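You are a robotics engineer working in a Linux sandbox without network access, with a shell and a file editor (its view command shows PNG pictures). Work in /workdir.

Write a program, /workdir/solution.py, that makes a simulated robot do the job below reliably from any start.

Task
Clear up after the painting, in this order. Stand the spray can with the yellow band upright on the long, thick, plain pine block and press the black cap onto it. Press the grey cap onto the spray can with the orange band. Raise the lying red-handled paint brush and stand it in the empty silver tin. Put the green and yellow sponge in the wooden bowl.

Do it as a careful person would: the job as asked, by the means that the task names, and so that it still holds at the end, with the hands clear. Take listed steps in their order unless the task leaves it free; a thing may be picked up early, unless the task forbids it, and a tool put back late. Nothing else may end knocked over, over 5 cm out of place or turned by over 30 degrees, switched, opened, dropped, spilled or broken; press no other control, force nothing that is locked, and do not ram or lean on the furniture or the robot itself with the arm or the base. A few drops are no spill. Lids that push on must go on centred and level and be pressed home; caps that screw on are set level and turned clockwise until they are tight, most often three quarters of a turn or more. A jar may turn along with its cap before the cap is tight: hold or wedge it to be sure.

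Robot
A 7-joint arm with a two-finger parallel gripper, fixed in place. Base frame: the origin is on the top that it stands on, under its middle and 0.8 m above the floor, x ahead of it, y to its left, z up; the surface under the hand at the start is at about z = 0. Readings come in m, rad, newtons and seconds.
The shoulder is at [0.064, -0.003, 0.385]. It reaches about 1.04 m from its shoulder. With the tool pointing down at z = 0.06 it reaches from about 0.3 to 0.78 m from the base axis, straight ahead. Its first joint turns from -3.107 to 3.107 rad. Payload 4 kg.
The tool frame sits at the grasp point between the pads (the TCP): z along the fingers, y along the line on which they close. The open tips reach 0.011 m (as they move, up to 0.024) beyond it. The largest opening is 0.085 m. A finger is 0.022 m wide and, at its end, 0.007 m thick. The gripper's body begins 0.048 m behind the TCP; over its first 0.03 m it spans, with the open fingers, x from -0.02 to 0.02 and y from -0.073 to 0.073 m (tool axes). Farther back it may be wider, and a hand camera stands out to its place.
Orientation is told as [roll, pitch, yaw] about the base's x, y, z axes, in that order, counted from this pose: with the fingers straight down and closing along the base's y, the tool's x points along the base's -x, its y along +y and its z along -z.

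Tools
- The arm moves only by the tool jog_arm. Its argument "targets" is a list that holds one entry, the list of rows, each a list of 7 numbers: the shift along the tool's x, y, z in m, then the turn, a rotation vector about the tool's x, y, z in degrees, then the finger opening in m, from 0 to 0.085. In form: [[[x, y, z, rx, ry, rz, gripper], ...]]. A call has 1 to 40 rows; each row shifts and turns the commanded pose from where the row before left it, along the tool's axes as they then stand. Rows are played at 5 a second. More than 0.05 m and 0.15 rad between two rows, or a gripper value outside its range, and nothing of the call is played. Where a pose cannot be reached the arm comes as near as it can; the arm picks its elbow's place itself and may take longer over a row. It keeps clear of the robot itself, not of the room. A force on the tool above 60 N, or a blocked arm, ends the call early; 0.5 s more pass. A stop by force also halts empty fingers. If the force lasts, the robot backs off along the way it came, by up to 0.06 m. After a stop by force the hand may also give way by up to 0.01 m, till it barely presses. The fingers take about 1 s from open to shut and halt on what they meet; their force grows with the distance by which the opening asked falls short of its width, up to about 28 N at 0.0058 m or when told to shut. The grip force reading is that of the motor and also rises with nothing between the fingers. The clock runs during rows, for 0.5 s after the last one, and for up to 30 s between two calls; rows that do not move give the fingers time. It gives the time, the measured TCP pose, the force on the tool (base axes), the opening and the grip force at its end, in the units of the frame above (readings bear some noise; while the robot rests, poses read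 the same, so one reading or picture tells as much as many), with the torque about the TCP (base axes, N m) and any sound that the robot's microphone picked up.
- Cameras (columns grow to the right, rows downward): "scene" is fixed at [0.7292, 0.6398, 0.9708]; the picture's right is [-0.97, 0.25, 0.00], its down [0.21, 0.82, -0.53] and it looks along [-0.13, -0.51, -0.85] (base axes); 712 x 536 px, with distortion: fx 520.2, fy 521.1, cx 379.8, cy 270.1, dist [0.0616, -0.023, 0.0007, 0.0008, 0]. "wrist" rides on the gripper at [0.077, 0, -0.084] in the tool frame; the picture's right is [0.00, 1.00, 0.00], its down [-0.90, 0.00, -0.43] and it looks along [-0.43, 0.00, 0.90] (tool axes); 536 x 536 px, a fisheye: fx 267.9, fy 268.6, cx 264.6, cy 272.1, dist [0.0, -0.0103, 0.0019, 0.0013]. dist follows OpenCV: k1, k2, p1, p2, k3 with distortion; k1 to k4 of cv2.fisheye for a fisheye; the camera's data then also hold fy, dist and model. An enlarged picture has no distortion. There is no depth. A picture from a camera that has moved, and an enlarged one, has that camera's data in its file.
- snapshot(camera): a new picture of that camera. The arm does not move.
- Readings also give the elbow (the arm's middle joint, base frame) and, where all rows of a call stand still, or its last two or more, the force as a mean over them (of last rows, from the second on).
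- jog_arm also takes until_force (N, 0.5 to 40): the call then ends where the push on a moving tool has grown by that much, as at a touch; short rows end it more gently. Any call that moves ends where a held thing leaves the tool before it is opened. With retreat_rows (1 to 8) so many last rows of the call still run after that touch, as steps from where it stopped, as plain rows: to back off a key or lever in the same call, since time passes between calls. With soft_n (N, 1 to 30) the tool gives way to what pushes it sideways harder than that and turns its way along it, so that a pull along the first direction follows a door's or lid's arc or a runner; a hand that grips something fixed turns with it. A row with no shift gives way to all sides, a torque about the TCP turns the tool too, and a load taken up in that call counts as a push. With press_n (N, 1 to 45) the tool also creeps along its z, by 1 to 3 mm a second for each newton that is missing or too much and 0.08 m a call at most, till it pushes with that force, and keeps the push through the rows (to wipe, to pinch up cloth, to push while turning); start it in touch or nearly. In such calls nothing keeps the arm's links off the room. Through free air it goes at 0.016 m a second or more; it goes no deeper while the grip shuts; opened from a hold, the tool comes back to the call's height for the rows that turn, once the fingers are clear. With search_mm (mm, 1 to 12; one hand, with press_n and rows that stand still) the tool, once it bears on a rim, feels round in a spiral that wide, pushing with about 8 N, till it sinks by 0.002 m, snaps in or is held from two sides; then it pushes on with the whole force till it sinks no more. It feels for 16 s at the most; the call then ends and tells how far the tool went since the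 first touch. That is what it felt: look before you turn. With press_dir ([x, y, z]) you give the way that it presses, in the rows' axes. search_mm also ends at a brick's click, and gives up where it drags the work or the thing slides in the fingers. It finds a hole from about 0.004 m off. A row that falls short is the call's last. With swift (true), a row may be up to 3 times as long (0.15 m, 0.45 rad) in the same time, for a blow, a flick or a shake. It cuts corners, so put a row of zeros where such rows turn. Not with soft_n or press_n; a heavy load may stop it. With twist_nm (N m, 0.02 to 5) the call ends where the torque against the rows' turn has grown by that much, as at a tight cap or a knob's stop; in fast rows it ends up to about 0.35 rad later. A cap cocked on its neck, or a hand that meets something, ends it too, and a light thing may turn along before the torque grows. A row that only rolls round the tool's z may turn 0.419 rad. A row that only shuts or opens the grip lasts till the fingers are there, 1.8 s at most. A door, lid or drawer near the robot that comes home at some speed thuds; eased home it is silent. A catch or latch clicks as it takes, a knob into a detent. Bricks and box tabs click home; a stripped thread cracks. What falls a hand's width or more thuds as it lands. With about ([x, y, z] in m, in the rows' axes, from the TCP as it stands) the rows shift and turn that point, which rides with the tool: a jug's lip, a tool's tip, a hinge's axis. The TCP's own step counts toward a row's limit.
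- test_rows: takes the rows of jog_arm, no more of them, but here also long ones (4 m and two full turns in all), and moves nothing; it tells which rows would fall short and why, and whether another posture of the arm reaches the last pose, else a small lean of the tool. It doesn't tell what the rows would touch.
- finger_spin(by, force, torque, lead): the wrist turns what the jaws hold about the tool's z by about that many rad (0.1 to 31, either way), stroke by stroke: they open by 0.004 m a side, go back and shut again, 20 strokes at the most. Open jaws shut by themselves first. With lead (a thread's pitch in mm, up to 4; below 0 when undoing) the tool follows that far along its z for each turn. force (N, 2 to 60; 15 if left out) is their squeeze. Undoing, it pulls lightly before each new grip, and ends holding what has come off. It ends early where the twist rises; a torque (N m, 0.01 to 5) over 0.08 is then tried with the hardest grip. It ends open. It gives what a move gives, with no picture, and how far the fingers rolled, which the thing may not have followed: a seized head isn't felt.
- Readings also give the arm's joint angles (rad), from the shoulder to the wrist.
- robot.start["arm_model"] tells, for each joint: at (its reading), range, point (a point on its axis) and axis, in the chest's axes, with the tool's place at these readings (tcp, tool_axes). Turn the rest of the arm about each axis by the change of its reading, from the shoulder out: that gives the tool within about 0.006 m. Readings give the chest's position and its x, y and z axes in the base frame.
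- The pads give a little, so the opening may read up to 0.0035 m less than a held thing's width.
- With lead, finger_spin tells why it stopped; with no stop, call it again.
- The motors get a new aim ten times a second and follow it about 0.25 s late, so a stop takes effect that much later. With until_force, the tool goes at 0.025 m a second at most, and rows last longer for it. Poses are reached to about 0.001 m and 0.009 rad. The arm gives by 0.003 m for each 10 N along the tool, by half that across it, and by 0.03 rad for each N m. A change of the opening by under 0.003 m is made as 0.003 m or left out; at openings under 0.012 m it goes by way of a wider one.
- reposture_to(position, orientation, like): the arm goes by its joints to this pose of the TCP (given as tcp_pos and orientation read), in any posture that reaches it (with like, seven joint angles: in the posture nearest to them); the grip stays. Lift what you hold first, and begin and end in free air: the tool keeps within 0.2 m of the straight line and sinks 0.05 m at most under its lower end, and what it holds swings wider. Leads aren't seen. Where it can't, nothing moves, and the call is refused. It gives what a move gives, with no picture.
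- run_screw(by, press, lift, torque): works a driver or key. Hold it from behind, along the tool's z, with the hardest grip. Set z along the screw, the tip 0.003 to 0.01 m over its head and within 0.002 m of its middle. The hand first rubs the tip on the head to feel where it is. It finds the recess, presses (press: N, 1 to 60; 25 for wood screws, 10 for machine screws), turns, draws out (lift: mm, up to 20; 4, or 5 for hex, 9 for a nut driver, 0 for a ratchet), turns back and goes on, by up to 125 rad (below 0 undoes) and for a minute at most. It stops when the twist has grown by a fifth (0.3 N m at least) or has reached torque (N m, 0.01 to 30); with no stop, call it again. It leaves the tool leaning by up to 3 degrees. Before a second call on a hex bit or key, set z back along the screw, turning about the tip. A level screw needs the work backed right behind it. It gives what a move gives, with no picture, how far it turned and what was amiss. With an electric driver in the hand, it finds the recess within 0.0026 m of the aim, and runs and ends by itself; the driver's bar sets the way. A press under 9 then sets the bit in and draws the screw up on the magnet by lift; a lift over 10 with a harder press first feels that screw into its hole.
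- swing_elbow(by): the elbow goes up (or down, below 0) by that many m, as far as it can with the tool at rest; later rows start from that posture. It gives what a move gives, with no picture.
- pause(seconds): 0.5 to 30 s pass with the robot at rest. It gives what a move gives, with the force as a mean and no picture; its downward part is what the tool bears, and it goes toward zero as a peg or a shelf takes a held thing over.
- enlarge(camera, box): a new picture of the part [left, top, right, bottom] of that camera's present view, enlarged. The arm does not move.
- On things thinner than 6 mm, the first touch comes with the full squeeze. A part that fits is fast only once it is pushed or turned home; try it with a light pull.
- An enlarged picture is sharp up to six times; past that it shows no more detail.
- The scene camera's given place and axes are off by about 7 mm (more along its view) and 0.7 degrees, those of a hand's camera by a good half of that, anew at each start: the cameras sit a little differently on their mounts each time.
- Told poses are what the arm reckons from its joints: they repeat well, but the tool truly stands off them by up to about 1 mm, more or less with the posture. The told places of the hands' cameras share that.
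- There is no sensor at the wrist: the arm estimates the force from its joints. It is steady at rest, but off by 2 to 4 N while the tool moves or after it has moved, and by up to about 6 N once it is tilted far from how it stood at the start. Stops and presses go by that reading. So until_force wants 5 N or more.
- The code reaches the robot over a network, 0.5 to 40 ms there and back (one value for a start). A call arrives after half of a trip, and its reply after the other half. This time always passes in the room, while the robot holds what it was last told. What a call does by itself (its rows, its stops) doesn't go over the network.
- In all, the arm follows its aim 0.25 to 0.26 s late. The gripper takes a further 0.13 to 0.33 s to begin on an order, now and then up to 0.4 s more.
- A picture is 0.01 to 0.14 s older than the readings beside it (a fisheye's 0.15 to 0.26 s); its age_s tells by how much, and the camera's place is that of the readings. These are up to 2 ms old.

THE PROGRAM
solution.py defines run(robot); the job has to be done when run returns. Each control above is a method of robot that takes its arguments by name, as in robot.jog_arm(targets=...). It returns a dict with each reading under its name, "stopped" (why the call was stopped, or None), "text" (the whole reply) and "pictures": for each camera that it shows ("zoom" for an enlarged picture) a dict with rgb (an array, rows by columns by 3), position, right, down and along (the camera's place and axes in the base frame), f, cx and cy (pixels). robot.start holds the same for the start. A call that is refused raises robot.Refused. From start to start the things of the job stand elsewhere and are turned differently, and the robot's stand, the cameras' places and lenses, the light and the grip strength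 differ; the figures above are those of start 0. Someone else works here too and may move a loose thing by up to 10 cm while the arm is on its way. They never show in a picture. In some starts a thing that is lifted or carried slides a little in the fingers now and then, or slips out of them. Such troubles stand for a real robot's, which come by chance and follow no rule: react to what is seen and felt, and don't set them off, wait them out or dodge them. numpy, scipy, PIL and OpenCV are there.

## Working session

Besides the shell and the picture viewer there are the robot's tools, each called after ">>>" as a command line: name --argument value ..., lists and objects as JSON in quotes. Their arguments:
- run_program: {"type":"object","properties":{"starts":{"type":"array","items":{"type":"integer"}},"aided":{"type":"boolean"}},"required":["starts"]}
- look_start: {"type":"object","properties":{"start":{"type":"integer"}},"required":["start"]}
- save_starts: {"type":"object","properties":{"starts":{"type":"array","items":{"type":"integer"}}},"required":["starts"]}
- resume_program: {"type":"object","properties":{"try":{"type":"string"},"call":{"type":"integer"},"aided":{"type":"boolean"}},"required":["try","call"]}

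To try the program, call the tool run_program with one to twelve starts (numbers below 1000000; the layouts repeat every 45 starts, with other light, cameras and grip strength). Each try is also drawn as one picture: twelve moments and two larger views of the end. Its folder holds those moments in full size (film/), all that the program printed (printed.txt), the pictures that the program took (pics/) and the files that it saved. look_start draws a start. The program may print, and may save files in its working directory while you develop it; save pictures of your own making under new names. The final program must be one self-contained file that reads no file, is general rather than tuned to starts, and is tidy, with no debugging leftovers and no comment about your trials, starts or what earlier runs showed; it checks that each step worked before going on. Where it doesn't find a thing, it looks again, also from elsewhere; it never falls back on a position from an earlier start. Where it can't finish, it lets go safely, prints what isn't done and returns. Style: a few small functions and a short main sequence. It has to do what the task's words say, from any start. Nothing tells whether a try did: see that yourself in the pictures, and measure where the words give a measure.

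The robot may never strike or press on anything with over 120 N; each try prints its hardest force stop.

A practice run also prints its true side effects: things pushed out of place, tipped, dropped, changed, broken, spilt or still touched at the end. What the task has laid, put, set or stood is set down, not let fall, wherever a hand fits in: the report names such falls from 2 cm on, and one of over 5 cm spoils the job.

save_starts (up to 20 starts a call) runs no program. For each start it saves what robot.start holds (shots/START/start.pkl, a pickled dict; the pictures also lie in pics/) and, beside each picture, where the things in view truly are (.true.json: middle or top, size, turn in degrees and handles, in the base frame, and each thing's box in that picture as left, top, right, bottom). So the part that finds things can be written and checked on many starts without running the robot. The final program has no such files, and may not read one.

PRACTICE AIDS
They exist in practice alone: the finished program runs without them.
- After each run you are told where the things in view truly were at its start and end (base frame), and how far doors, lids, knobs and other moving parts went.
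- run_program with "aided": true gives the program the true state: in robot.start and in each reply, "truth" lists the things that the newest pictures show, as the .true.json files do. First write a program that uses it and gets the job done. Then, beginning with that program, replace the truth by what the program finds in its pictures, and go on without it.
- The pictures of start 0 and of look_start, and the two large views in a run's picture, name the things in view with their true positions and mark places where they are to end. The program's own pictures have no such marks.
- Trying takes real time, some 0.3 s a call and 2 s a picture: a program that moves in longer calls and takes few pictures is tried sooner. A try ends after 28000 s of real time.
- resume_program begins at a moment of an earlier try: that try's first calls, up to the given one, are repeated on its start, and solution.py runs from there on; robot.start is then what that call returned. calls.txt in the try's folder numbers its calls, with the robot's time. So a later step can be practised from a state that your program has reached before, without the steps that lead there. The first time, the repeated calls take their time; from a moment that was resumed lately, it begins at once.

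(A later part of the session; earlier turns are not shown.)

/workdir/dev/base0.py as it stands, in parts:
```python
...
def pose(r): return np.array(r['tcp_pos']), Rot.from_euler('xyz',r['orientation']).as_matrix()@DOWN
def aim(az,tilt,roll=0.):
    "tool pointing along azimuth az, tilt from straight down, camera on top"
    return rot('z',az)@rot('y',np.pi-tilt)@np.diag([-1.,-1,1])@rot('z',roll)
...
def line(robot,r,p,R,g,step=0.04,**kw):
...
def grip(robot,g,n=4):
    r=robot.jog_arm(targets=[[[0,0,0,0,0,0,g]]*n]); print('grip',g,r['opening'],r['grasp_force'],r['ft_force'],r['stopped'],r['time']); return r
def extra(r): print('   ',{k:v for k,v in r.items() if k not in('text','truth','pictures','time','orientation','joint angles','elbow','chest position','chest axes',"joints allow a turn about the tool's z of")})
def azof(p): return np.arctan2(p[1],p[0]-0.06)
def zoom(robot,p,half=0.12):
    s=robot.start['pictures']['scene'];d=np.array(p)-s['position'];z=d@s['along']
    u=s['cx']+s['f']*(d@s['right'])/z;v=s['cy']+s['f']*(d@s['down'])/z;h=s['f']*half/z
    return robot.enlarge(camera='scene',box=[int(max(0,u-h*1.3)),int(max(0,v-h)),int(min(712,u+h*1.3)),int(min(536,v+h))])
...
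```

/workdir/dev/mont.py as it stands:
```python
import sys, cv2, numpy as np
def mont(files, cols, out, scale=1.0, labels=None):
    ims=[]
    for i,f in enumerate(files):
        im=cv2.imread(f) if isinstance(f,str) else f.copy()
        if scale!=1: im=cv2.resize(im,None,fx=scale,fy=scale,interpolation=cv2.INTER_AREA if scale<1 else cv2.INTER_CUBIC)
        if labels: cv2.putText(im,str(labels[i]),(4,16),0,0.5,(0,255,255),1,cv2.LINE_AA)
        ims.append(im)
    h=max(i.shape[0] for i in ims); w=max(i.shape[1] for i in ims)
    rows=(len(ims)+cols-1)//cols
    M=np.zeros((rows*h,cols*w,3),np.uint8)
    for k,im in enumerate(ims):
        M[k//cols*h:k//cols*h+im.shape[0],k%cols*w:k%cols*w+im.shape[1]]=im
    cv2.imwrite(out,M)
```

```bash
cd /workdir; d=$(ls -d runs/* | tail -1); echo $d; cut -c1-330 $d/printed.txt | grep -v "0.403, 0.007"
```

```text
runs/007_start0
go [0.45 0.35 0.4 ] [ 0.7438  0.209   0.      1.7703  0.0341  0.663  -0.0653] [ 0.768  0.209  0.037  1.772  0.009  0.663 -0.04 ] 6.9 None
line [0.6144 0.3974 0.2697] [0.6141 0.3962 0.2704] [ 0.663  0.703  0.059  1.976  0.033 -0.586 -0.056] 8.9 None [1.5, -1.5, -2.8] 0.0853 0.0
line [0.6144 0.3974 0.1697] [0.6147 0.3976 0.1703] [ 0.649  0.949  0.049  1.963  0.033 -0.827 -0.056] 10.0 None [1.4, -2.4, -2.0] 0.0853 0.1
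      T [0.699, 0.458, 0.089] 0 [0.0, 0.179]
line [0.699 0.458 0.11 ] [0.6993 0.4584 0.109 ] [ 0.642  1.171  0.044  1.545  0.035 -0.627 -0.065] 11.1 None [0.4, -1.7, -3.4] 0.0853 0.0
grip 0 0.0655 27.8 [1.1, -0.5, -2.0] None 13.0
line [0.699 0.458 0.12 ] [0.7001 0.4593 0.1232] [ 0.649  1.143  0.047  1.553  0.019 -0.613 -0.063] 13.9 None [1.1, -1.6, -1.6] 0.066 0.1
      T [0.7, 0.459, 0.09] 0 [0.0, 0.179]
line [0.699 0.458 0.13 ] [0.6981 0.4566 0.1259] [ 0.641  1.127  0.042  1.564  0.038 -0.593 -0.061] 15.2 None [0.6, -1.5, -6.0] 0.0653 27.3
      T [0.698, 0.456, 0.092] 0 [0.003, 0.181]
line [0.699 0.458 0.15 ] [0.6991 0.4579 0.1508] [ 0.646  1.079  0.042  1.578  0.024 -0.565 -0.061] 16.3 None [1.2, -1.2, -5.8] 0.0653 27.1
      T [0.699, 0.458, 0.117] 0 [0.028, 0.207]
line [0.699 0.458 0.17 ] [0.6989 0.4585 0.1699] [ 0.644  1.04   0.04   1.588  0.033 -0.539 -0.056] 17.3 None [0.5, -1.7, -5.1] 0.0653 27.5
      T [0.699, 0.458, 0.136] 0 [0.047, 0.226]
line [0.699 0.458 0.21 ] [0.699  0.4584 0.2097] [ 0.641  0.96   0.035  1.6    0.037 -0.469 -0.054] 18.8 None [2.6, -0.6, -6.0] 0.0653 27.7
      T [0.699, 0.458, 0.176] 0 [0.086, 0.265]
line [0.429 0.397 0.208] [0.4291 0.3972 0.2101] [ 0.817  0.803 -0.005  2.431 -0.002 -1.143  0.003] 20.8 None [1.6, -1.7, -5.5] 0.0653 27.4
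      T {'name': 'black spray paint can', 'centre': [0.43, 0.397, 0.176], 'yaw': 36.0, 'tilt': 0, 'foot_top_z': [0.086, 0.265]}
line [0.429 0.397 0.158] [0.4291 0.398  0.1608] [ 0.815  0.983 -0.007  2.405 -0.002 -1.3    0.003] 22.7 None [1.9, -1.8, 1.5] 0.0653 27.6
line [0.429 0.397 0.138] [0.429  0.3979 0.1608] [ 0.815  0.981 -0.007  2.405 -0.002 -1.299  0.005] 23.6 stopped in row 2: the force on the tool changed by as much as was asked; the commanded pose now lies on the row's line, as far along as the tool got [2.2, -1.7, -4.9] 0.0653 26.9
    {'stopped': "stopped in row 2: the force on the tool changed by as much as was asked; the commanded pose now lies on the row's line, as far along as the tool got", 'tcp_pos': [0.429, 0.3979, 0.1608], 'ft_force': [2.2, -1.7, -4.9], 'wrist_torque': [0.13, -0.08, 0.0], 'opening': 0.0653, 'grasp_force': 26.9, 'stopped in row 2':
grip 0.085 0.0853 0.1 [1.9, -1.3, -2.9] None 25.3
line [0.429 0.397 0.298] [0.4285 0.3967 0.2971] [ 0.801  0.492 -0.026  2.412 -0.016 -0.813  0.021] 27.3 None [-0.3, -1.5, -2.6] 0.0853 0.1
      T {'name': 'black spray paint can', 'centre': [0.429, 0.398, 0.127], 'yaw': 37.0, 'tilt': 0, 'foot_top_z': [0.038, 0.217]}
line [0.429 0.397 0.348] [0.4285 0.3971 0.3481] [ 0.841  0.597  0.035  1.213 -0.017  1.332  0.016] 31.1 None [-0.1, 0.4, -1.4] 0.0853 0.0
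      T {'name': 'black spray paint can', 'centre': [0.429, 0.398, 0.127], 'yaw': 37.0, 'tilt': 0, 'foot_top_z': [0.038, 0.217]}
      T [0.429, 0.398, 0.127] 0 [0.038, 0.217]
line [0.332 0.092 0.303] [0.3334 0.0924 0.3029] [ 0.456  0.093  0.15   2.135 -0.021  0.92   0.333] 35.2 None [0.3, -0.2, -1.1] 0.0853 0.1
line [0.332 0.092 0.133] [0.3317 0.0923 0.1331] [ 0.375  0.529  0.066  2.375 -0.133  0.239  0.438] 36.9 None [1.0, 0.3, -1.2] 0.0853 0.1
      T {'name': 'black spray paint can', 'centre': [0.429, 0.398, 0.127], 'yaw': 37.0, 'tilt': 0, 'foot_top_z': [0.038, 0.217]}
      T {'name': 'lid', 'centre': [0.332, 0.092, 0.026], 'yaw': -135.0, 'tilt': 0, 'foot_top_z': [0.0, 0.052]}
line [0.332 0.092 0.033] [0.3328 0.0922 0.0326] [ 0.298  0.876 -0.026  2.381 -0.138 -0.119  0.445] 39.1 None [-0.2, -0.2, 0.8] 0.0853 0.1
grip 0 0.0653 27.2 [-0.3, -0.2, 0.8] None 41.0
line [0.332 0.092 0.283] [0.3315 0.092  0.2825] [ 0.485  0.12   0.176  2.183 -0.024  0.838  0.337] 44.4 None [0.3, 0.2, -1.6] 0.0653 27.8
line [0.429 0.398 0.28 ] [0.4305 0.3971 0.2805] [ 0.838  0.654  0.038  1.337 -0.028  1.152  0.026] 47.4 None [0.6, 0.3, -0.8] 0.0648 27.4
      T {'name': 'black spray paint can', 'centre': [0.429, 0.398, 0.127], 'yaw': 37.0, 'tilt': 0, 'foot_top_z': [0.038, 0.217]}
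      T {'name': 'lid', 'centre': [0.43, 0.397, 0.277], 'yaw': -122.0, 'tilt': 1, 'foot_top_z': [0.25, 0.303]}
line [0.429 0.398 0.19 ] [0.4292 0.3987 0.2157] [ 0.838  0.731  0.03   1.422 -0.026  0.99   0.023] 53.9 stopped in row 25: the force on the tool changed by as much as was asked; the commanded pose now lies on the row's line, as far along as the tool got [-0.2, -0.5, 1.1] 0.0648 27.1
    {'stopped': "stopped in row 25: the force on the tool changed by as much as was asked; the commanded pose now lies on the row's line, as far along as the tool got", 'tcp_pos': [0.4292, 0.3987, 0.2157], 'ft_force': [-0.2, -0.5, 1.1], 'wrist_torque': [0.07, 0.2, 0.04], 'opening': 0.0648, 'grasp_force': 27.1, 'stopped in row 25
      T {'name': 'black spray paint can', 'centre': [0.429, 0.398, 0.127], 'yaw': 37.0, 'tilt': 0, 'foot_top_z': [0.038, 0.217]}
      T {'name': 'lid', 'centre': [0.429, 0.399, 0.212], 'yaw': -122.0, 'tilt': 1, 'foot_top_z': [0.186, 0.239]}
    {'stopped': None, 'tcp_pos': [0.4293, 0.3989, 0.2152], 'ft_force': [-0.4, -1.6, 9.8], 'mean force': [-0.21, -1.46, 8.63], 'wrist_torque': [-0.05, 0.23, 0.03], 'opening': 0.0648, 'grasp_force': 27.4}
      T {'name': 'black spray paint can', 'centre': [0.429, 0.398, 0.127], 'yaw': 37.0, 'tilt': 0, 'foot_top_z': [0.038, 0.217]}
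      T {'name': 'lid', 'centre': [0.429, 0.399, 0.212], 'yaw': -122.0, 'tilt': 1, 'foot_top_z': [0.186, 0.238]}
    {'stopped': None, 'tcp_pos': [0.4302, 0.3997, 0.2144], 'ft_force': [-1.9, -4.0, 19.7], 'mean force': [-1.78, -3.53, 18.34], 'wrist_torque': [-0.05, 0.32, 0.01], 'opening': 0.0648, 'grasp_force': 27.5, 'heard': 'snap'}
      T {'name': 'black spray paint can', 'centre': [0.43, 0.399, 0.128], 'yaw': 37.0, 'tilt': 0, 'foot_top_z': [0.038, 0.217]}
      T {'name': 'lid', 'centre': [0.43, 0.4, 0.211], 'yaw': -122.0, 'tilt': 1, 'foot_top_z': [0.185, 0.237]}
    {'stopped': None, 'tcp_pos': [0.4305, 0.3998, 0.2049], 'ft_force': [-2.5, -5.1, 31.2], 'mean force': [-1.58, -3.8, 25.1], 'wrist_torque': [-0.2, 0.56, 0.0], 'opening': 0.0648, 'grasp_force': 27.9}
      T {'name': 'black spray paint can', 'centre': [0.429, 0.398, 0.127], 'yaw': 37.0, 'tilt': 0, 'foot_top_z': [0.038, 0.217]}
      T {'name': 'lid', 'centre': [0.429, 0.398, 0.211], 'yaw': -122.0, 'tilt': 0, 'foot_top_z': [0.185, 0.237]}
    {'stopped': None, 'tcp_pos': [0.4313, 0.4008, 0.205], 'ft_force': [-4.3, -6.6, 40.7], 'mean force': [-4.0, -6.67, 39.0], 'wrist_torque': [-0.22, 0.63, -0.03], 'opening': 0.0648, 'grasp_force': 27.4}
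      T {'name': 'black spray paint can', 'centre': [0.43, 0.399, 0.127], 'yaw': 37.0, 'tilt': 0, 'foot_top_z': [0.038, 0.217]}
      T {'name': 'lid', 'centre': [0.43, 0.399, 0.211], 'yaw': -122.0, 'tilt': 0, 'foot_top_z': [0.185, 0.237]}
      T {'name': 'black spray paint can', 'centre': [0.43, 0.399, 0.127], 'yaw': 37.0, 'tilt': 0, 'foot_top_z': [0.038, 0.217]}
      T {'name': 'lid', 'centre': [0.43, 0.399, 0.211], 'yaw': -122.0, 'tilt': 0, 'foot_top_z': [0.185, 0.237]}
grip 0.085 0.0853 0.0 [0.8, 0.1, 0.6] None 67.4
line [0.429 0.398 0.33 ] [0.4264 0.397  0.3044] [ 0.838  0.627  0.023  1.306 -0.012  1.211  0.007] 69.5 None [1.0, -0.6, 0.1] 0.0853 0.0
      T {'name': 'black spray paint can', 'centre': [0.429, 0.398, 0.127], 'yaw': 37.0, 'tilt': 0, 'foot_top_z': [0.038, 0.217]}
      T {'name': 'lid', 'centre': [0.429, 0.398, 0.211], 'yaw': -122.0, 'tilt': 0, 'foot_top_z': [0.185, 0.237]}
```

```bash
cd /workdir; sed -n 34,48p runs/007_start0/calls.txt; cat dev/base0.py > solution.py; cat >> solution.py <<'E'
def run(robot):
    r=robot.pause(seconds=0.5); p,R=pose(r); print(p)
    T=lambda:[print('     T',t['name'],t['centre'],t['tilt'],t['foot_top_z']) for t in robot.snapshot(camera='scene')['truth'] if t['name'][:3] in('lid','bla') and t['centre'][2]>0.05]
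    for off in ([0.006,0,0],[0,-0.004,0],[-0.004,0,0]):
        c=[t for t in robot.snapshot(camera='scene')['truth'] if t['name'][:3]=='bla'][0]['centre']
        t=np.array([c[0],c[1],0.25])+off; print('OFFSET',off)
        r=line(robot,r,t,R,0); r=line(robot,r,t,R,0); T()
        r=line(robot,r,t-0.045*Z,R,0,step=0.003,until_force=6); T()
        r=robot.jog_arm(targets=[[[0,0,0,0,0,0,0]]*8],press_n=8); extra(r); T()
        r=line(robot,r,t+0.02*Z,R,0,step=0.01); T()
    c=[t for t in robot.snapshot(camera='scene')['truth'] if t['name'][:3]=='bla'][0]['centre']
    t=np.array([c[0],c[1],0.25])+[0.003,0.003,0]
    r=line(robot,r,t,R,0); r=line(robot,r,t,R,0); T()
    r=line(robot,r,t-0.045*Z,R,0,step=0.003,until_force=6); T()
    for f in (12,18,24,30):
        r=robot.jog_arm(targets=[[[0,0,0,0,0,0,0]]*8],press_n=f); extra(r); T()
    r=grip(robot,0.085); T()
E
```

```text
34 39.1 s jog_arm
35 41.0 s jog_arm
36 44.4 s jog_arm
37 47.4 s jog_arm
38 48.4 s pause
39 48.4 s snapshot
40 48.4 s enlarge
41 53.9 s jog_arm
42 55.0 s pause
43 55.0 s snapshot
44 55.0 s enlarge
45 57.1 s jog_arm
46 57.1 s snapshot
47 59.2 s jog_arm
48 59.2 s snapshot
```

>>> resume_program --try "runs/007_start0" --call 37 --aided true

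```text
start 0: the program ran to its end; ended at 93 s after 47 calls; force stops 0; side effects: none; picture: runs/008_start0/film.png
truly, at the start (base frame, m): black spray paint can middle [0.699, 0.458, 0.089], turned 22.0 degrees; pine offcut middle [0.429, 0.397, 0.019], turned -43.0 degrees; gray primer spray can middle [0.465, 0.127, 0.089], turned 159.0 degrees; paint brush middle [0.64, 0.258, 0.008], turned -56.0 degrees; brush tin middle [1.057, 0.009, 0.055], turned 133.0 degrees; sponge middle [0.805, 0.29, 0.016]; wooden candy bowl middle [0.428, -0.138, 0.031], turned -44.0 degrees; lid middle [0.332, 0.092, 0.026], turned -135.0 degrees
truly, at the end (base frame, m): black spray paint can middle [0.43, 0.396, 0.127], turned 38.0 degrees; pine offcut middle [0.429, 0.397, 0.019], turned -43.0 degrees; gray primer spray can middle [0.465, 0.127, 0.089], turned 159.0 degrees; paint brush middle [0.64, 0.258, 0.008], turned -56.0 degrees; brush tin middle [1.057, 0.009, 0.055], turned 133.0 degrees; sponge middle [0.805, 0.29, 0.016]; wooden candy bowl middle [0.428, -0.138, 0.031], turned -44.0 degrees; lid middle [0.43, 0.396, 0.211], turned -122.0 degrees; lid middle [0.403, 0.007, 0.026], turned -135.0 degrees
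truly, parts that move: sanding drawer slides from 0 (shut) to 360 (open) mm: 0 at the start, 0 to 0 on the way, 0 at the end; marking drawer slides from 0 (shut) to 360 (open) mm: 0 at the start, 0 to 0 on the way, 0 at the end; front clamp handle turns from -288 (shut) to 3600 (open) degrees: -0 at the start, -0 to -0 on the way, -0 at the end; handscrew jaw slides from -4 (shut) to 50 (open) mm: -0 at the start, -0 to -0 on the way, -0 at the end
7 ] [0.4277 0.3948 0.2653] [ 0.826  0.67   0.012  1.363 -0.009  1.121  0.007] 77.0 None [0.6, -0.6, -1.7] 0.0648 26.9
     T black spray paint can [0.429, 0.395, 0.127] 0 [0.038, 0.217]
     T lid [0.427, 0.395, 0.262] 2 [0.235, 0.289]
line [0.432 0.398 0.25 ] [0.4314 0.398  0.2498] [ 0.82   0.695  0.009  1.37  -0.012  1.084  0.012] 77.8 None [0.5, 0.5, -0.2] 0.0648 27.2
line [0.432 0.398 0.25 ] [0.4319 0.3977 0.2495] [ 0.824  0.693  0.01   1.374 -0.005  1.077  0.014] 78.5 None [-0.1, 0.9, -0.8] 0.0648 27.5
     T black spray paint can [0.429, 0.395, 0.127] 0 [0.038, 0.217]
     T lid [0.432, 0.398, 0.246] 1 [0.22, 0.273]
line [0.432 0.398 0.205] [0.4314 0.398  0.2161] [ 0.82   0.735  0.007  1.414 -0.007  0.998  0.01 ] 81.8 stopped in row 14: the force on the tool changed by as much as was asked; the commanded pose now lies on the row's line, as far along as the tool got [-0.6, 0.7, 0.4] 0.0648 27.2
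     T black spray paint can [0.429, 0.395, 0.127] 0 [0.038, 0.217]
     T lid [0.431, 0.398, 0.213] 2 [0.186, 0.24]
    {'stopped': None, 'tcp_pos': [0.4326, 0.3994, 0.2156], 'ft_force': [-1.7, -1.7, 11.6], 'mean force': [-1.84, -1.66, 10.47], 'wrist_torque': [-0.45, 0.19, -0.2], 'opening': 0.0648, 'grasp_force': 27.2}
     T black spray paint can [0.43, 0.396, 0.128] 1 [0.038, 0.218]
     T lid [0.433, 0.399, 0.212] 3 [0.185, 0.24]
    {'stopped': None, 'tcp_pos': [0.4332, 0.3999, 0.2146], 'ft_force': [-2.6, -2.3, 17.5], 'mean force': [-2.53, -2.08, 16.68], 'wrist_torque': [-0.29, 0.13, -0.2], 'opening': 0.0648, 'grasp_force': 27.2, 'heard': 'snap'}
     T black spray paint can [0.431, 0.398, 0.128] 2 [0.038, 0.219]
     T lid [0.434, 0.4, 0.212] 2 [0.185, 0.239]
    {'stopped': None, 'tcp_pos': [0.4336, 0.4001, 0.2055], 'ft_force': [-4.1, -3.4, 22.1], 'mean force': [-3.31, -2.83, 19.7], 'wrist_torque': [-0.38, 0.13, -0.28], 'opening': 0.0648, 'grasp_force': 27.8}
     T black spray paint can [0.431, 0.397, 0.128] 1 [0.038, 0.218]
     T lid [0.432, 0.398, 0.211] 1 [0.185, 0.238]
    {'stopped': None, 'tcp_pos': [0.4341, 0.4005, 0.2058], 'ft_force': [-5.7, -4.2, 29.2], 'mean force': [-5.63, -4.41, 29.18], 'wrist_torque': [-0.5, 0.24, -0.3], 'opening': 0.0648, 'grasp_force': 28.0}
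     T black spray paint can [0.432, 0.398, 0.128] 1 [0.038, 0.218]
     T lid [0.433, 0.399, 0.211] 1 [0.185, 0.238]
grip 0.085 0.0853 0.2 [-0.8, 0.0, -0.6] None 93.0
     T black spray paint can [0.43, 0.396, 0.127] 0 [0.038, 0.217]
     T lid [0.43, 0.396, 0.211] 0 [0.185, 0.237]
```

```bash
cd /workdir; d=$(ls -d runs/* | tail -1); echo $d; cut -c1-230 $d/printed.txt | sed 's/; the commanded.*//' | head -48
```

```text
runs/008_start0
[0.4303 0.3973 0.2802]
OFFSET [0.006, 0, 0]
line [0.435 0.398 0.25 ] [0.435  0.3981 0.2498] [ 0.833  0.696  0.035  1.365 -0.028  1.082  0.031] 49.9 None [0.4, 0.4, -0.7] 0.0648 27.1
line [0.435 0.398 0.25 ] [0.435  0.3981 0.2499] [ 0.833  0.696  0.035  1.365 -0.028  1.082  0.031] 50.6 None [0.4, 0.4, -0.7] 0.0648 27.3
     T black spray paint can [0.429, 0.398, 0.127] 0 [0.038, 0.217]
     T lid [0.435, 0.398, 0.247] 1 [0.22, 0.273]
line [0.435 0.398 0.205] [0.4336 0.3988 0.2162] [ 0.826  0.74   0.026  1.401 -0.031  1.007  0.035] 53.9 stopped in row 14: the force on the tool changed by as much as was asked
     T black spray paint can [0.43, 0.398, 0.128] 0 [0.038, 0.217]
     T lid [0.434, 0.399, 0.213] 2 [0.186, 0.24]
    {'stopped': None, 'tcp_pos': [0.435, 0.3997, 0.2157], 'ft_force': [-2.0, -1.5, 7.7], 'mean force': [-2.04, -1.37, 6.94], 'wrist_torque': [0.18, 0.43, -0.12], 'opening': 0.0648, 'grasp_force': 27.0}
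     T black spray paint can [0.433, 0.399, 0.128] 1 [0.038, 0.218]
     T lid [0.435, 0.4, 0.212] 1 [0.186, 0.239]
line [0.435 0.398 0.27 ] [0.4347 0.3969 0.2655] [ 0.829  0.679  0.031  1.344 -0.021  1.122  0.019] 57.7 None [-0.5, -0.5, -1.4] 0.0648 27.4
     T black spray paint can [0.432, 0.398, 0.127] 0 [0.038, 0.217]
     T lid [0.435, 0.397, 0.262] 1 [0.236, 0.289]
OFFSET [0, -0.004, 0]
line [0.432 0.394 0.25 ] [0.4323 0.3943 0.2491] [ 0.827  0.689  0.028  1.381 -0.019  1.077  0.026] 58.5 None [0.9, -1.0, 0.8] 0.0648 27.5
line [0.432 0.394 0.25 ] [0.432  0.3946 0.2507] [ 0.824  0.681  0.024  1.391 -0.023  1.065  0.03 ] 59.1 None [1.0, -0.6, -0.3] 0.0648 26.6
     T black spray paint can [0.432, 0.398, 0.127] 0 [0.038, 0.217]
     T lid [0.432, 0.394, 0.248] 1 [0.221, 0.274]
line [0.432 0.394 0.205] [0.4313 0.3949 0.2157] [ 0.826  0.728  0.023  1.428 -0.019  0.986  0.024] 62.7 stopped in row 15: the force on the tool changed by as much as was asked
     T black spray paint can [0.432, 0.395, 0.127] 0 [0.038, 0.217]
     T lid [0.432, 0.395, 0.213] 1 [0.186, 0.239]
    {'stopped': None, 'tcp_pos': [0.4322, 0.395, 0.2153], 'ft_force': [1.0, -0.2, 7.6], 'mean force': [1.03, 0.08, 6.68], 'wrist_torque': [0.06, 0.19, -0.18], 'opening': 0.0648, 'grasp_force': 27.6}
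     T black spray paint can [0.432, 0.395, 0.127] 0 [0.038, 0.217]
     T lid [0.432, 0.395, 0.212] 1 [0.185, 0.238]
line [0.432 0.394 0.27 ] [0.4313 0.3926 0.2642] [ 0.822  0.672  0.021  1.361 -0.016  1.117  0.019] 66.8 None [1.3, -0.1, -0.9] 0.0648 26.6
     T black spray paint can [0.432, 0.395, 0.127] 0 [0.038, 0.217]
     T lid [0.432, 0.392, 0.261] 2 [0.234, 0.288]
OFFSET [-0.004, 0, 0]
line [0.428 0.395 0.25 ] [0.4282 0.395  0.2498] [ 0.831  0.681  0.021  1.396 -0.012  1.065  0.009] 68.2 None [1.1, 0.0, -1.2] 0.0648 26.8
line [0.428 0.395 0.25 ] [0.4281 0.3951 0.2506] [ 0.824  0.682  0.016  1.389 -0.017  1.073  0.016] 69.7 None [0.7, -1.0, -1.1] 0.0648 28.0
     T black spray paint can [0.432, 0.395, 0.127] 0 [0.038, 0.217]
     T lid [0.428, 0.395, 0.247] 1 [0.221, 0.274]
line [0.428 0.395 0.205] [0.4287 0.3951 0.2156] [ 0.822  0.724  0.01   1.436 -0.014  0.979  0.021] 73.2 stopped in row 15: the force on the tool changed by as much as was asked
     T black spray paint can [0.429, 0.395, 0.127] 0 [0.038, 0.217]
     T lid [0.429, 0.395, 0.212] 1 [0.186, 0.239]
    {'stopped': None, 'tcp_pos': [0.4289, 0.3955, 0.2152], 'ft_force': [1.3, -1.4, 8.0], 'mean force': [1.26, -1.25, 6.85], 'wrist_torque': [-0.03, 0.36, -0.05], 'opening': 0.0648, 'grasp_force': 27.8}
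     T black spray paint can [0.429, 0.395, 0.127] 0 [0.038, 0.217]
     T lid [0.429, 0.396, 0.212] 1 [0.186, 0.238]
line [0.428 0.395 0.27 ] [0.4277 0.3948 0.2653] [ 0.826  0.67   0.012  1.363 -0.009  1.121  0.007] 77.0 None [0.6, -0.6, -1.7] 0.0648 26.9
     T black spray paint can [0.429, 0.395, 0.127] 0 [0.038, 0.217]
     T lid [0.427, 0.395, 0.262] 2 [0.235, 0.289]
line [0.432 0.398 0.25 ] [0.4314 0.398  0.2498] [ 0.82   0.695  0.009  1.37  -0.012  1.084  0.012] 77.8 None [0.5, 0.5, -0.2] 0.0648 27.2
line [0.432 0.398 0.25 ] [0.4319 0.3977 0.2495] [ 0.824  0.693  0.01   1.374 -0.005  1.077  0.014] 78.5 None [-0.1, 0.9, -0.8] 0.0648 27.5
     T black spray paint can [0.429, 0.395, 0.127] 0 [0.038, 0.217]
     T lid [0.432, 0.398, 0.246] 1 [0.22, 0.273]
line [0.432 0.398 0.205] [0.4314 0.398  0.2161] [ 0.82   0.735  0.007  1.414 -0.007  0.998  0.01 ] 81.8 stopped in row 14: the force on the tool changed by as much as was asked
```

```bash
cd /workdir; cat dev/base0.py > solution.py; cat >> solution.py <<'E'
def run(robot):
    r=robot.pause(seconds=0.5)
    def T(n,c='scene'): [print('     T',{k:v for k,v in t.items() if k not in('box','size')}) for t in robot.snapshot(camera=c)['truth'] if t['name'].startswith(n)]
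    snap=lambda:(robot.pause(seconds=0.5),robot.snapshot(camera='wrist'))
    h=np.array([0.604,0.311,0.026]); R=aim(np.radians(124),0)
    r=line(robot,r,h+0.3*Z,R,0.05)
    r=line(robot,r,h+0.12*Z,R,0.05); snap()
    r=line(robot,r,h,R,0.05); snap()
    r=grip(robot,0); snap(); T('paint'); zoom(robot,h,0.05)
    for z in (0.02,0.05,0.1):
        r=line(robot,r,h+z*Z,R,0,step=0.01); T('paint')
    snap(); zoom(robot,h+0.1*Z,0.15)
    t=np.array([1.057,0.009,0.0]); R=aim(azof(t),np.pi/2)
    r=line(robot,r,[0.68,0.25,0.33],aim(0.5,0.6),0); T('paint')
    r=line(robot,r,[0.85,0.1,0.33],aim(0.1,1.5),0); T('paint'); snap()
    r=line(robot,r,t+[-0.008,0,0.31],R,0); T('paint'); snap(); zoom(robot,t+0.2*Z,0.15)
    r=line(robot,r,t+[-0.008,0,0.2],R,0,step=0.01,until_force=6); T('paint'); snap()
    r=line(robot,r,t+[-0.008,0,0.17],R,0,step=0.002,until_force=5); T('paint'); zoom(robot,t+0.15*Z,0.15)
    r=grip(robot,0.06); T('paint'); snap()
    r=line(robot,r,t+[-0.15,0,0.24],R,0.06); T('paint'); snap(); zoom(robot,t+0.15*Z,0.15)
    s=np.array([0.805,0.29,0.02]); R=aim(np.radians(-44),0)
    r=line(robot,r,[0.7,0.2,0.3],aim(0.3,0.8),0.085)
    a=np.arctan2(0.024,-0.087)-np.pi; R=aim(a,0.5)
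    R=aim(np.arctan2(0.249-0.273,0.84-0.753),0.6)
    r=line(robot,r,s-0.12*R[:,2],R,0.085); snap()
    r=line(robot,r,s+0.005*Z,R,0.085); snap()
    for g in (0.06,0.055,0.05,0.045): r=grip(robot,g)
    snap()
    for z in (0.02,0.05,0.1):
        r=line(robot,r,s+z*Z,R,0.045,step=0.01); T('spon')
    r=grip(robot,0); snap(); T('spon')
E
```

```text
(no output)
```

>>> resume_program --try "runs/007_start0" --call 56 --aided true

```text
start 0: the program crashed; ended at 78 s after 12 calls; force stops 1, the hardest at 78 N; side effects: black spray paint is still touched; black spray paint/cap is still touched; picture: runs/009_start0/film.png
truly, at the start (base frame, m): black spray paint can middle [0.699, 0.458, 0.089], turned 22.0 degrees; pine offcut middle [0.429, 0.397, 0.019], turned -43.0 degrees; gray primer spray can middle [0.465, 0.127, 0.089], turned 159.0 degrees; paint brush middle [0.64, 0.258, 0.008], turned -56.0 degrees; brush tin middle [1.057, 0.009, 0.055], turned 133.0 degrees; sponge middle [0.805, 0.29, 0.016]; wooden candy bowl middle [0.428, -0.138, 0.031], turned -44.0 degrees; lid middle [0.332, 0.092, 0.026], turned -135.0 degrees
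truly, at the end (base frame, m): black spray paint can middle [0.617, 0.309, 0.103], turned 109.0 degrees; pine offcut middle [0.429, 0.397, 0.019], turned -43.0 degrees; gray primer spray can middle [0.465, 0.127, 0.089], turned 159.0 degrees; paint brush middle [0.64, 0.258, 0.008], turned -56.0 degrees; brush tin middle [1.057, 0.009, 0.055], turned 133.0 degrees; sponge middle [0.805, 0.29, 0.016]; wooden candy bowl middle [0.428, -0.138, 0.031], turned -44.0 degrees; lid middle [0.626, 0.314, 0.186], turned -52.0 degrees; marked pine slat middle [0.693, 0.085, 0.01], turned -135.0 degrees; paint cup middle [0.905, 0.226, 0.03], turned -135.0 degrees; sanding block middle [0.827, 0.544, 0.015], turned -125.0 degrees; wax tin lid middle [0.94, 0.346, 0.025], turned -135.0 degrees; wax tin middle [0.94, 0.346, 0.013], turned -135.0 degrees; large forstner bit middle [0.778, 0.0, 0.058], turned -135.0 degrees; felt polishing block middle [0.919, 0.467, 0.014], turned -120.0 degrees; medium forstner bit middle [0.75, -0.028, 0.058], turned -135.0 degrees
line [0.604 0.311 0.326] [0.6024 0.3102 0.2996] [ 0.401  0.876 -0.311  0.876  0.243  1.426  1.522] 71.3 None [0.0, -0.2, -5.1] 0.0725 26.2
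line [0.604 0.311 0.146] [0.6089 0.3126 0.1754] [ 0.393  1.002 -0.295  1.03   0.274  1.147  1.489] 72.6 None [-3.3, -4.6, 35.6] 0.0725 25.8
line [0.604 0.311 0.026] [0.6219 0.3189 0.1706] [ 0.401  1.009 -0.286  1.028  0.288  1.101  1.471] 74.6 stopped in row 3: the force on the tool passed its limit at 78 N (the readings are from after the stop); the commanded pose is now the measured one [-1.5, -0.9, 4.2] 0.076 24.5
grip 0 0.076 24.9 [-1.3, -0.8, 4.4] None 76.9
     T {'name': 'paint brush', 'centre': [0.64, 0.258, 0.008], 'yaw': -56.0, 'tilt': 0, 'foot_top_z': [0.0, 0.017], 'handles': [[0.604, 0.311, 0.008]]}
     T {'name': 'paint cup', 'centre': [0.905, 0.226, 0.03], 'yaw': -135.0, 'tilt': 0, 'foot_top_z': [0.0, 0.06]}
Traceback (most recent call last):
  File "solution.py", line 56, in run
    r=grip(robot,0); snap(); T('paint'); zoom(robot,h,0.05)
                                         ~~~~^^^^^^^^^^^^^^
  File "solution.py", line 41, in zoom
    s=robot.start['pictures']['scene'];d=np.array(p)-s['position'];z=d@s['along']
      ~~~~~~~~~~~~~~~~~~~~~~~^^^^^^^^^
KeyError: 'scene'
```

```bash
cd /workdir; d=$(ls -d runs/* | tail -1); echo $d; cut -c1-230 $d/printed.txt | sed 's/; the commanded.*//' | head -70; cat > dev/pics.py <<'E'
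import sys,glob; sys.path.insert(0,'/workdir/dev')
from mont import mont
d=sys.argv[1]; pat=sys.argv[2]; a=int(sys.argv[3]); b=int(sys.argv[4]); cols=int(sys.argv[5]) if len(sys.argv)>5 else 5; sc=float(sys.argv[6]) if len(sys.argv)>6 else 0.7
import re
f=[x for x in sorted(glob.glob(f'{d}/pics/*.png')) if re.search(pat,x.split('/')[-1]) and a<=int(x.split('/')[-1].split('_')[0])<=b]
print(len(f)); mont(f,cols,'/workdir/view/a.png',sc,[x.split('/')[-1][:-4] for x in f])
E
python3 dev/pics.py $d 'wrist|zoom' 1 999 5 0.54
```

```text
runs/009_start0
line [0.604 0.311 0.326] [0.6024 0.3102 0.2996] [ 0.401  0.876 -0.311  0.876  0.243  1.426  1.522] 71.3 None [0.0, -0.2, -5.1] 0.0725 26.2
line [0.604 0.311 0.146] [0.6089 0.3126 0.1754] [ 0.393  1.002 -0.295  1.03   0.274  1.147  1.489] 72.6 None [-3.3, -4.6, 35.6] 0.0725 25.8
line [0.604 0.311 0.026] [0.6219 0.3189 0.1706] [ 0.401  1.009 -0.286  1.028  0.288  1.101  1.471] 74.6 stopped in row 3: the force on the tool passed its limit at 78 N (the readings are from after the stop)
grip 0 0.076 24.9 [-1.3, -0.8, 4.4] None 76.9
     T {'name': 'paint brush', 'centre': [0.64, 0.258, 0.008], 'yaw': -56.0, 'tilt': 0, 'foot_top_z': [0.0, 0.017], 'handles': [[0.604, 0.311, 0.008]]}
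     T {'name': 'paint cup', 'centre': [0.905, 0.226, 0.03], 'yaw': -135.0, 'tilt': 0, 'foot_top_z': [0.0, 0.06]}
Traceback (most recent call last):
  File "solution.py", line 56, in run
    r=grip(robot,0); snap(); T('paint'); zoom(robot,h,0.05)
                                         ~~~~^^^^^^^^^^^^^^
  File "solution.py", line 41, in zoom
    s=robot.start['pictures']['scene'];d=np.array(p)-s['position'];z=d@s['along']
      ~~~~~~~~~~~~~~~~~~~~~~~^^^^^^^^^
KeyError: 'scene'
3
```

View /workdir/view/a.png

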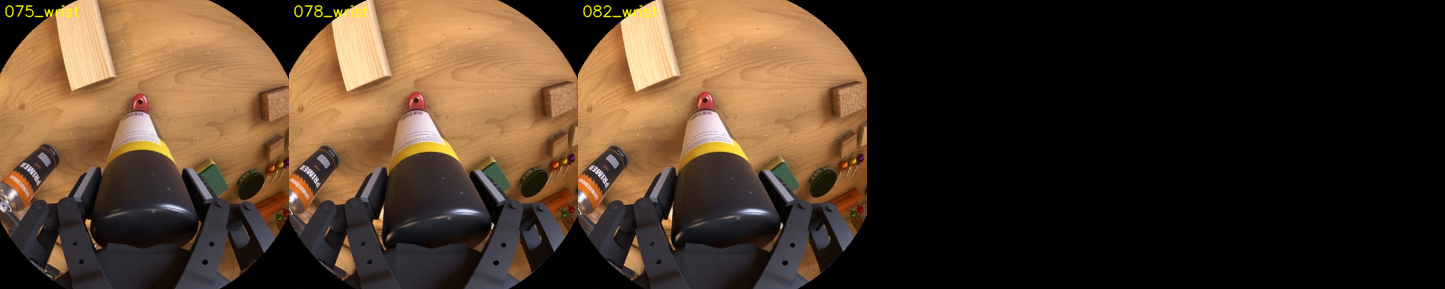

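```bash
cd /workdir; tail -6 runs/007_start0/calls.txt; sed -i "s/s=robot.start\['pictures'\]\['scene'\];/s=robot.start['pictures'].get('scene') or robot.snapshot(camera='scene')['pictures']['scene'];/" dev/base0.py solution.py; sed -i "s/startswith(n)\]/startswith(n) and 'cup' not in t['name']]/" solution.py
```

```text
55 64.5 s snapshot
56 67.4 s jog_arm
57 69.5 s jog_arm
58 70.5 s pause
59 70.5 s snapshot
60 70.5 s enlarge
```

>>> resume_program --try "runs/007_start0" --call 60 --aided true

```text
start 0: the program ran to its end; ended at 136 s after 77 calls; force stops 0; side effects: sponge is still touched; picture: runs/010_start0/film.png
truly, at the start (base frame, m): black spray paint can middle [0.699, 0.458, 0.089], turned 22.0 degrees; pine offcut middle [0.429, 0.397, 0.019], turned -43.0 degrees; gray primer spray can middle [0.465, 0.127, 0.089], turned 159.0 degrees; paint brush middle [0.64, 0.258, 0.008], turned -56.0 degrees; brush tin middle [1.057, 0.009, 0.055], turned 133.0 degrees; sponge middle [0.805, 0.29, 0.016]; wooden candy bowl middle [0.428, -0.138, 0.031], turned -44.0 degrees; lid middle [0.332, 0.092, 0.026], turned -135.0 degrees
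truly, at the end (base frame, m): black spray paint can middle [0.429, 0.397, 0.127], turned 39.0 degrees; pine offcut middle [0.429, 0.397, 0.019], turned -43.0 degrees; gray primer spray can middle [0.465, 0.127, 0.089], turned 159.0 degrees; paint brush middle [0.589, 0.249, 0.008], turned -55.0 degrees; brush tin middle [1.057, 0.009, 0.055], turned 133.0 degrees; sponge middle [0.809, 0.289, 0.101]; wooden candy bowl middle [0.428, -0.138, 0.031], turned -44.0 degrees; paint cup middle [0.905, 0.226, 0.03], turned -135.0 degrees; wax tin lid middle [0.94, 0.346, 0.025], turned -135.0 degrees; wax tin middle [0.94, 0.346, 0.013], turned -135.0 degrees; felt polishing block middle [0.919, 0.467, 0.014], turned -120.0 degrees; lollipop middle [1.0, 0.402, 0.008], turned -135.0 degrees; marked pine slat middle [0.693, 0.085, 0.01], turned -135.0 degrees; sanding block middle [0.827, 0.544, 0.015], turned -125.0 degrees; lollipop middle [1.032, 0.434, 0.008], turned -135.0 degrees; large forstner bit middle [0.778, 0.0, 0.058], turned -135.0 degrees
497  0.175 -0.588  0.166] 107.5 None [1.0, -1.8, -2.1] 0.0 19.0
     T {'name': 'paint brush', 'centre': [0.589, 0.249, 0.008], 'yaw': -55.0, 'tilt': 0, 'foot_top_z': [0.0, 0.017], 'handles': [[0.552, 0.302, 0.008]]}
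grip 0.06 0.06 0.2 [1.9, -2.6, -2.2] None 109.8
     T {'name': 'paint brush', 'centre': [0.589, 0.249, 0.008], 'yaw': -55.0, 'tilt': 0, 'foot_top_z': [0.0, 0.017], 'handles': [[0.552, 0.302, 0.008]]}
line [0.907 0.009 0.24 ] [0.908  0.0084 0.2403] [-0.175  1.276 -0.323  1.431  0.091 -1.094  0.271] 112.5 None [1.8, -1.4, -1.3] 0.06 0.2
     T {'name': 'paint brush', 'centre': [0.589, 0.249, 0.008], 'yaw': -55.0, 'tilt': 0, 'foot_top_z': [0.0, 0.017], 'handles': [[0.552, 0.302, 0.008]]}
line [0.7 0.2 0.3] [0.6983 0.1989 0.2992] [ 0.272  0.571 -0.038  1.796 -0.506 -0.028  0.522] 115.7 None [1.7, -1.7, -2.2] 0.0853 0.0
line [0.7397 0.308  0.119 ] [0.7407 0.3076 0.1183] [ 1.056  1.365  1.164  1.157 -0.976  0.724 -0.391] 117.8 None [1.9, -1.2, -0.3] 0.0853 0.1
line [0.805 0.29  0.025] [0.8043 0.2907 0.0254] [ 0.864  1.559  1.133  0.848 -0.969  0.705 -0.503] 120.1 None [1.0, -1.5, -1.7] 0.0853 0.1
grip 0.06 0.0607 1.9 [0.6, -1.0, -0.5] None 123.0
grip 0.055 0.0527 5.6 [0.4, -1.1, 1.2] None 124.8
grip 0.05 0.0512 6.1 [-0.3, -1.4, 1.5] None 126.2
grip 0.045 0.044 7.9 [0.1, -1.5, 2.3] None 127.8
line [0.805 0.29  0.04 ] [0.805  0.2889 0.0377] [ 0.871  1.545  1.154  0.86  -0.984  0.721 -0.492] 129.7 None [0.6, -1.6, -1.7] 0.0435 7.0
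     T {'name': 'sponge', 'centre': [0.808, 0.288, 0.023], 'corners': [[0.841, 0.247, 0.011], [0.858, 0.307, 0.011], [0.775, 0.33, 0.01], [0.758, 0.269, 0.01]], 'top_z': 0.04}
line [0.805 0.29  0.07 ] [0.8054 0.2902 0.07  ] [ 0.878  1.491  1.154  0.881 -0.962  0.75  -0.476] 131.1 None [1.2, -0.4, -2.1] 0.0435 6.2
     T {'name': 'sponge', 'centre': [0.809, 0.289, 0.055], 'corners': [[0.842, 0.248, 0.043], [0.858, 0.308, 0.043], [0.775, 0.331, 0.042], [0.759, 0.27, 0.042]], 'top_z': 0.072}
line [0.805 0.29  0.12 ] [0.8052 0.2907 0.1209] [ 0.883  1.415  1.185  0.892 -0.955  0.826 -0.447] 132.9 None [1.7, -0.4, -2.5] 0.0435 7.2
     T {'name': 'sponge', 'centre': [0.808, 0.29, 0.106], 'corners': [[0.841, 0.248, 0.093], [0.858, 0.308, 0.093], [0.775, 0.331, 0.093], [0.758, 0.271, 0.093]], 'top_z': 0.123}
grip 0 0.0192 25.7 [1.7, -0.6, -2.3] None 135.4
     T {'name': 'sponge', 'centre': [0.809, 0.289, 0.101], 'corners': [[0.843, 0.252, 0.094], [0.857, 0.304, 0.094], [0.781, 0.331, 0.092], [0.764, 0.267, 0.091]], 'top_z': 0.121}
```

```bash
cd /workdir; d=$(ls -d runs/* | tail -1); echo $d; cut -c1-230 $d/printed.txt | sed 's/; the commanded.*//' | head -70; python3 dev/pics.py $d 'wrist|zoom' 1 999 5 0.54
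```

```text
runs/010_start0
line [0.604 0.311 0.326] [0.6039 0.3113 0.3253] [ 0.419  0.862 -0.276  0.813  0.208  1.489  1.55 ] 74.1 None [0.9, 0.6, 0.5] 0.0505 0.1
line [0.604 0.311 0.146] [0.6039 0.31   0.1462] [ 0.403  1.019 -0.257  1.087  0.25   1.065  1.501] 75.7 None [0.5, -0.8, -1.7] 0.0505 0.1
line [0.604 0.311 0.026] [0.6047 0.3111 0.0267] [ 0.429  1.201 -0.202  1.094  0.253  0.869  1.487] 78.0 None [1.0, 0.4, 3.4] 0.0505 0.3
grip 0 0.0 19.2 [0.5, 0.6, 0.0] None 81.2
     T {'name': 'paint brush', 'centre': [0.589, 0.249, 0.008], 'yaw': -55.0, 'tilt': 0, 'foot_top_z': [0.0, 0.017], 'handles': [[0.552, 0.302, 0.008]]}
line [0.604 0.311 0.046] [0.6032 0.3106 0.0454] [ 0.421  1.166 -0.215  1.112  0.251  0.885  1.497] 83.2 None [1.9, -0.5, -1.6] 0.0 19.0
     T {'name': 'paint brush', 'centre': [0.589, 0.249, 0.008], 'yaw': -55.0, 'tilt': 0, 'foot_top_z': [0.0, 0.017], 'handles': [[0.552, 0.302, 0.008]]}
line [0.604 0.311 0.076] [0.6042 0.3108 0.0769] [ 0.415  1.115 -0.225  1.114  0.248  0.934  1.501] 84.5 None [1.7, 0.2, -2.0] 0.0 18.6
     T {'name': 'paint brush', 'centre': [0.589, 0.249, 0.008], 'yaw': -55.0, 'tilt': 0, 'foot_top_z': [0.0, 0.017], 'handles': [[0.552, 0.302, 0.008]]}
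line [0.604 0.311 0.126] [0.6033 0.3117 0.1251] [ 0.417  1.047 -0.236  1.093  0.243  1.028  1.503] 86.0 None [-1.0, 0.0, -0.6] 0.0 19.3
     T {'name': 'paint brush', 'centre': [0.589, 0.249, 0.008], 'yaw': -55.0, 'tilt': 0, 'foot_top_z': [0.0, 0.017], 'handles': [[0.552, 0.302, 0.008]]}
line [0.68 0.25 0.33] [0.68   0.2501 0.3304] [ 0.365  0.557  0.042  1.534 -0.251  0.471  0.354] 90.6 None [0.9, -1.3, -1.3] 0.0 18.3
     T {'name': 'paint brush', 'centre': [0.589, 0.249, 0.008], 'yaw': -55.0, 'tilt': 0, 'foot_top_z': [0.0, 0.017], 'handles': [[0.552, 0.302, 0.008]]}
line [0.85 0.1  0.33] [0.8484 0.0994 0.3314] [-0.087  0.993 -0.367  1.707 -0.049 -1.042  0.326] 93.1 None [-0.1, -0.9, -2.0] 0.0 19.0
     T {'name': 'paint brush', 'centre': [0.589, 0.249, 0.008], 'yaw': -55.0, 'tilt': 0, 'foot_top_z': [0.0, 0.017], 'handles': [[0.552, 0.302, 0.008]]}
line [1.049 0.009 0.31 ] [1.05   0.0087 0.3095] [-0.086  1.386 -0.298  0.744  0.082 -0.543  0.222] 96.0 None [2.0, -2.1, -0.6] 0.0 19.4
     T {'name': 'paint brush', 'centre': [0.589, 0.249, 0.008], 'yaw': -55.0, 'tilt': 0, 'foot_top_z': [0.0, 0.017], 'handles': [[0.552, 0.302, 0.008]]}
line [1.049 0.009 0.2  ] [1.0487 0.0097 0.2   ] [-0.07   1.607 -0.318  0.581  0.152 -0.599  0.195] 102.0 None [1.7, -1.6, -1.5] 0.0 19.1
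     T {'name': 'paint brush', 'centre': [0.589, 0.249, 0.008], 'yaw': -55.0, 'tilt': 0, 'foot_top_z': [0.0, 0.017], 'handles': [[0.552, 0.302, 0.008]]}
line [1.049 0.009 0.17 ] [1.0488 0.0084 0.1707] [-0.059  1.681 -0.309  0.497  0.175 -0.588  0.166] 107.5 None [1.0, -1.8, -2.1] 0.0 19.0
     T {'name': 'paint brush', 'centre': [0.589, 0.249, 0.008], 'yaw': -55.0, 'tilt': 0, 'foot_top_z': [0.0, 0.017], 'handles': [[0.552, 0.302, 0.008]]}
grip 0.06 0.06 0.2 [1.9, -2.6, -2.2] None 109.8
     T {'name': 'paint brush', 'centre': [0.589, 0.249, 0.008], 'yaw': -55.0, 'tilt': 0, 'foot_top_z': [0.0, 0.017], 'handles': [[0.552, 0.302, 0.008]]}
line [0.907 0.009 0.24 ] [0.908  0.0084 0.2403] [-0.175  1.276 -0.323  1.431  0.091 -1.094  0.271] 112.5 None [1.8, -1.4, -1.3] 0.06 0.2
     T {'name': 'paint brush', 'centre': [0.589, 0.249, 0.008], 'yaw': -55.0, 'tilt': 0, 'foot_top_z': [0.0, 0.017], 'handles': [[0.552, 0.302, 0.008]]}
line [0.7 0.2 0.3] [0.6983 0.1989 0.2992] [ 0.272  0.571 -0.038  1.796 -0.506 -0.028  0.522] 115.7 None [1.7, -1.7, -2.2] 0.0853 0.0
line [0.7397 0.308  0.119 ] [0.7407 0.3076 0.1183] [ 1.056  1.365  1.164  1.157 -0.976  0.724 -0.391] 117.8 None [1.9, -1.2, -0.3] 0.0853 0.1
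line [0.805 0.29  0.025] [0.8043 0.2907 0.0254] [ 0.864  1.559  1.133  0.848 -0.969  0.705 -0.503] 120.1 None [1.0, -1.5, -1.7] 0.0853 0.1
grip 0.06 0.0607 1.9 [0.6, -1.0, -0.5] None 123.0
grip 0.055 0.0527 5.6 [0.4, -1.1, 1.2] None 124.8
grip 0.05 0.0512 6.1 [-0.3, -1.4, 1.5] None 126.2
grip 0.045 0.044 7.9 [0.1, -1.5, 2.3] None 127.8
line [0.805 0.29  0.04 ] [0.805  0.2889 0.0377] [ 0.871  1.545  1.154  0.86  -0.984  0.721 -0.492] 129.7 None [0.6, -1.6, -1.7] 0.0435 7.0
     T {'name': 'sponge', 'centre': [0.808, 0.288, 0.023], 'corners': [[0.841, 0.247, 0.011], [0.858, 0.307, 0.011], [0.775, 0.33, 0.01], [0.758, 0.269, 0.01]], 'top_z': 0.04}
line [0.805 0.29  0.07 ] [0.8054 0.2902 0.07  ] [ 0.878  1.491  1.154  0.881 -0.962  0.75  -0.476] 131.1 None [1.2, -0.4, -2.1] 0.0435 6.2
     T {'name': 'sponge', 'centre': [0.809, 0.289, 0.055], 'corners': [[0.842, 0.248, 0.043], [0.858, 0.308, 0.043], [0.775, 0.331, 0.042], [0.759, 0.27, 0.042]], 'top_z': 0.072}
line [0.805 0.29  0.12 ] [0.8052 0.2907 0.1209] [ 0.883  1.415  1.185  0.892 -0.955  0.826 -0.447] 132.9 None [1.7, -0.4, -2.5] 0.0435 7.2
     T {'name': 'sponge', 'centre': [0.808, 0.29, 0.106], 'corners': [[0.841, 0.248, 0.093], [0.858, 0.308, 0.093], [0.775, 0.331, 0.093], [0.758, 0.271, 0.093]], 'top_z': 0.123}
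grip 0 0.0192 25.7 [1.7, -0.6, -2.3] None 135.4
     T {'name': 'sponge', 'centre': [0.809, 0.289, 0.101], 'corners': [[0.843, 0.252, 0.094], [0.857, 0.304, 0.094], [0.781, 0.331, 0.092], [0.764, 0.267, 0.091]], 'top_z': 0.121}
19
```

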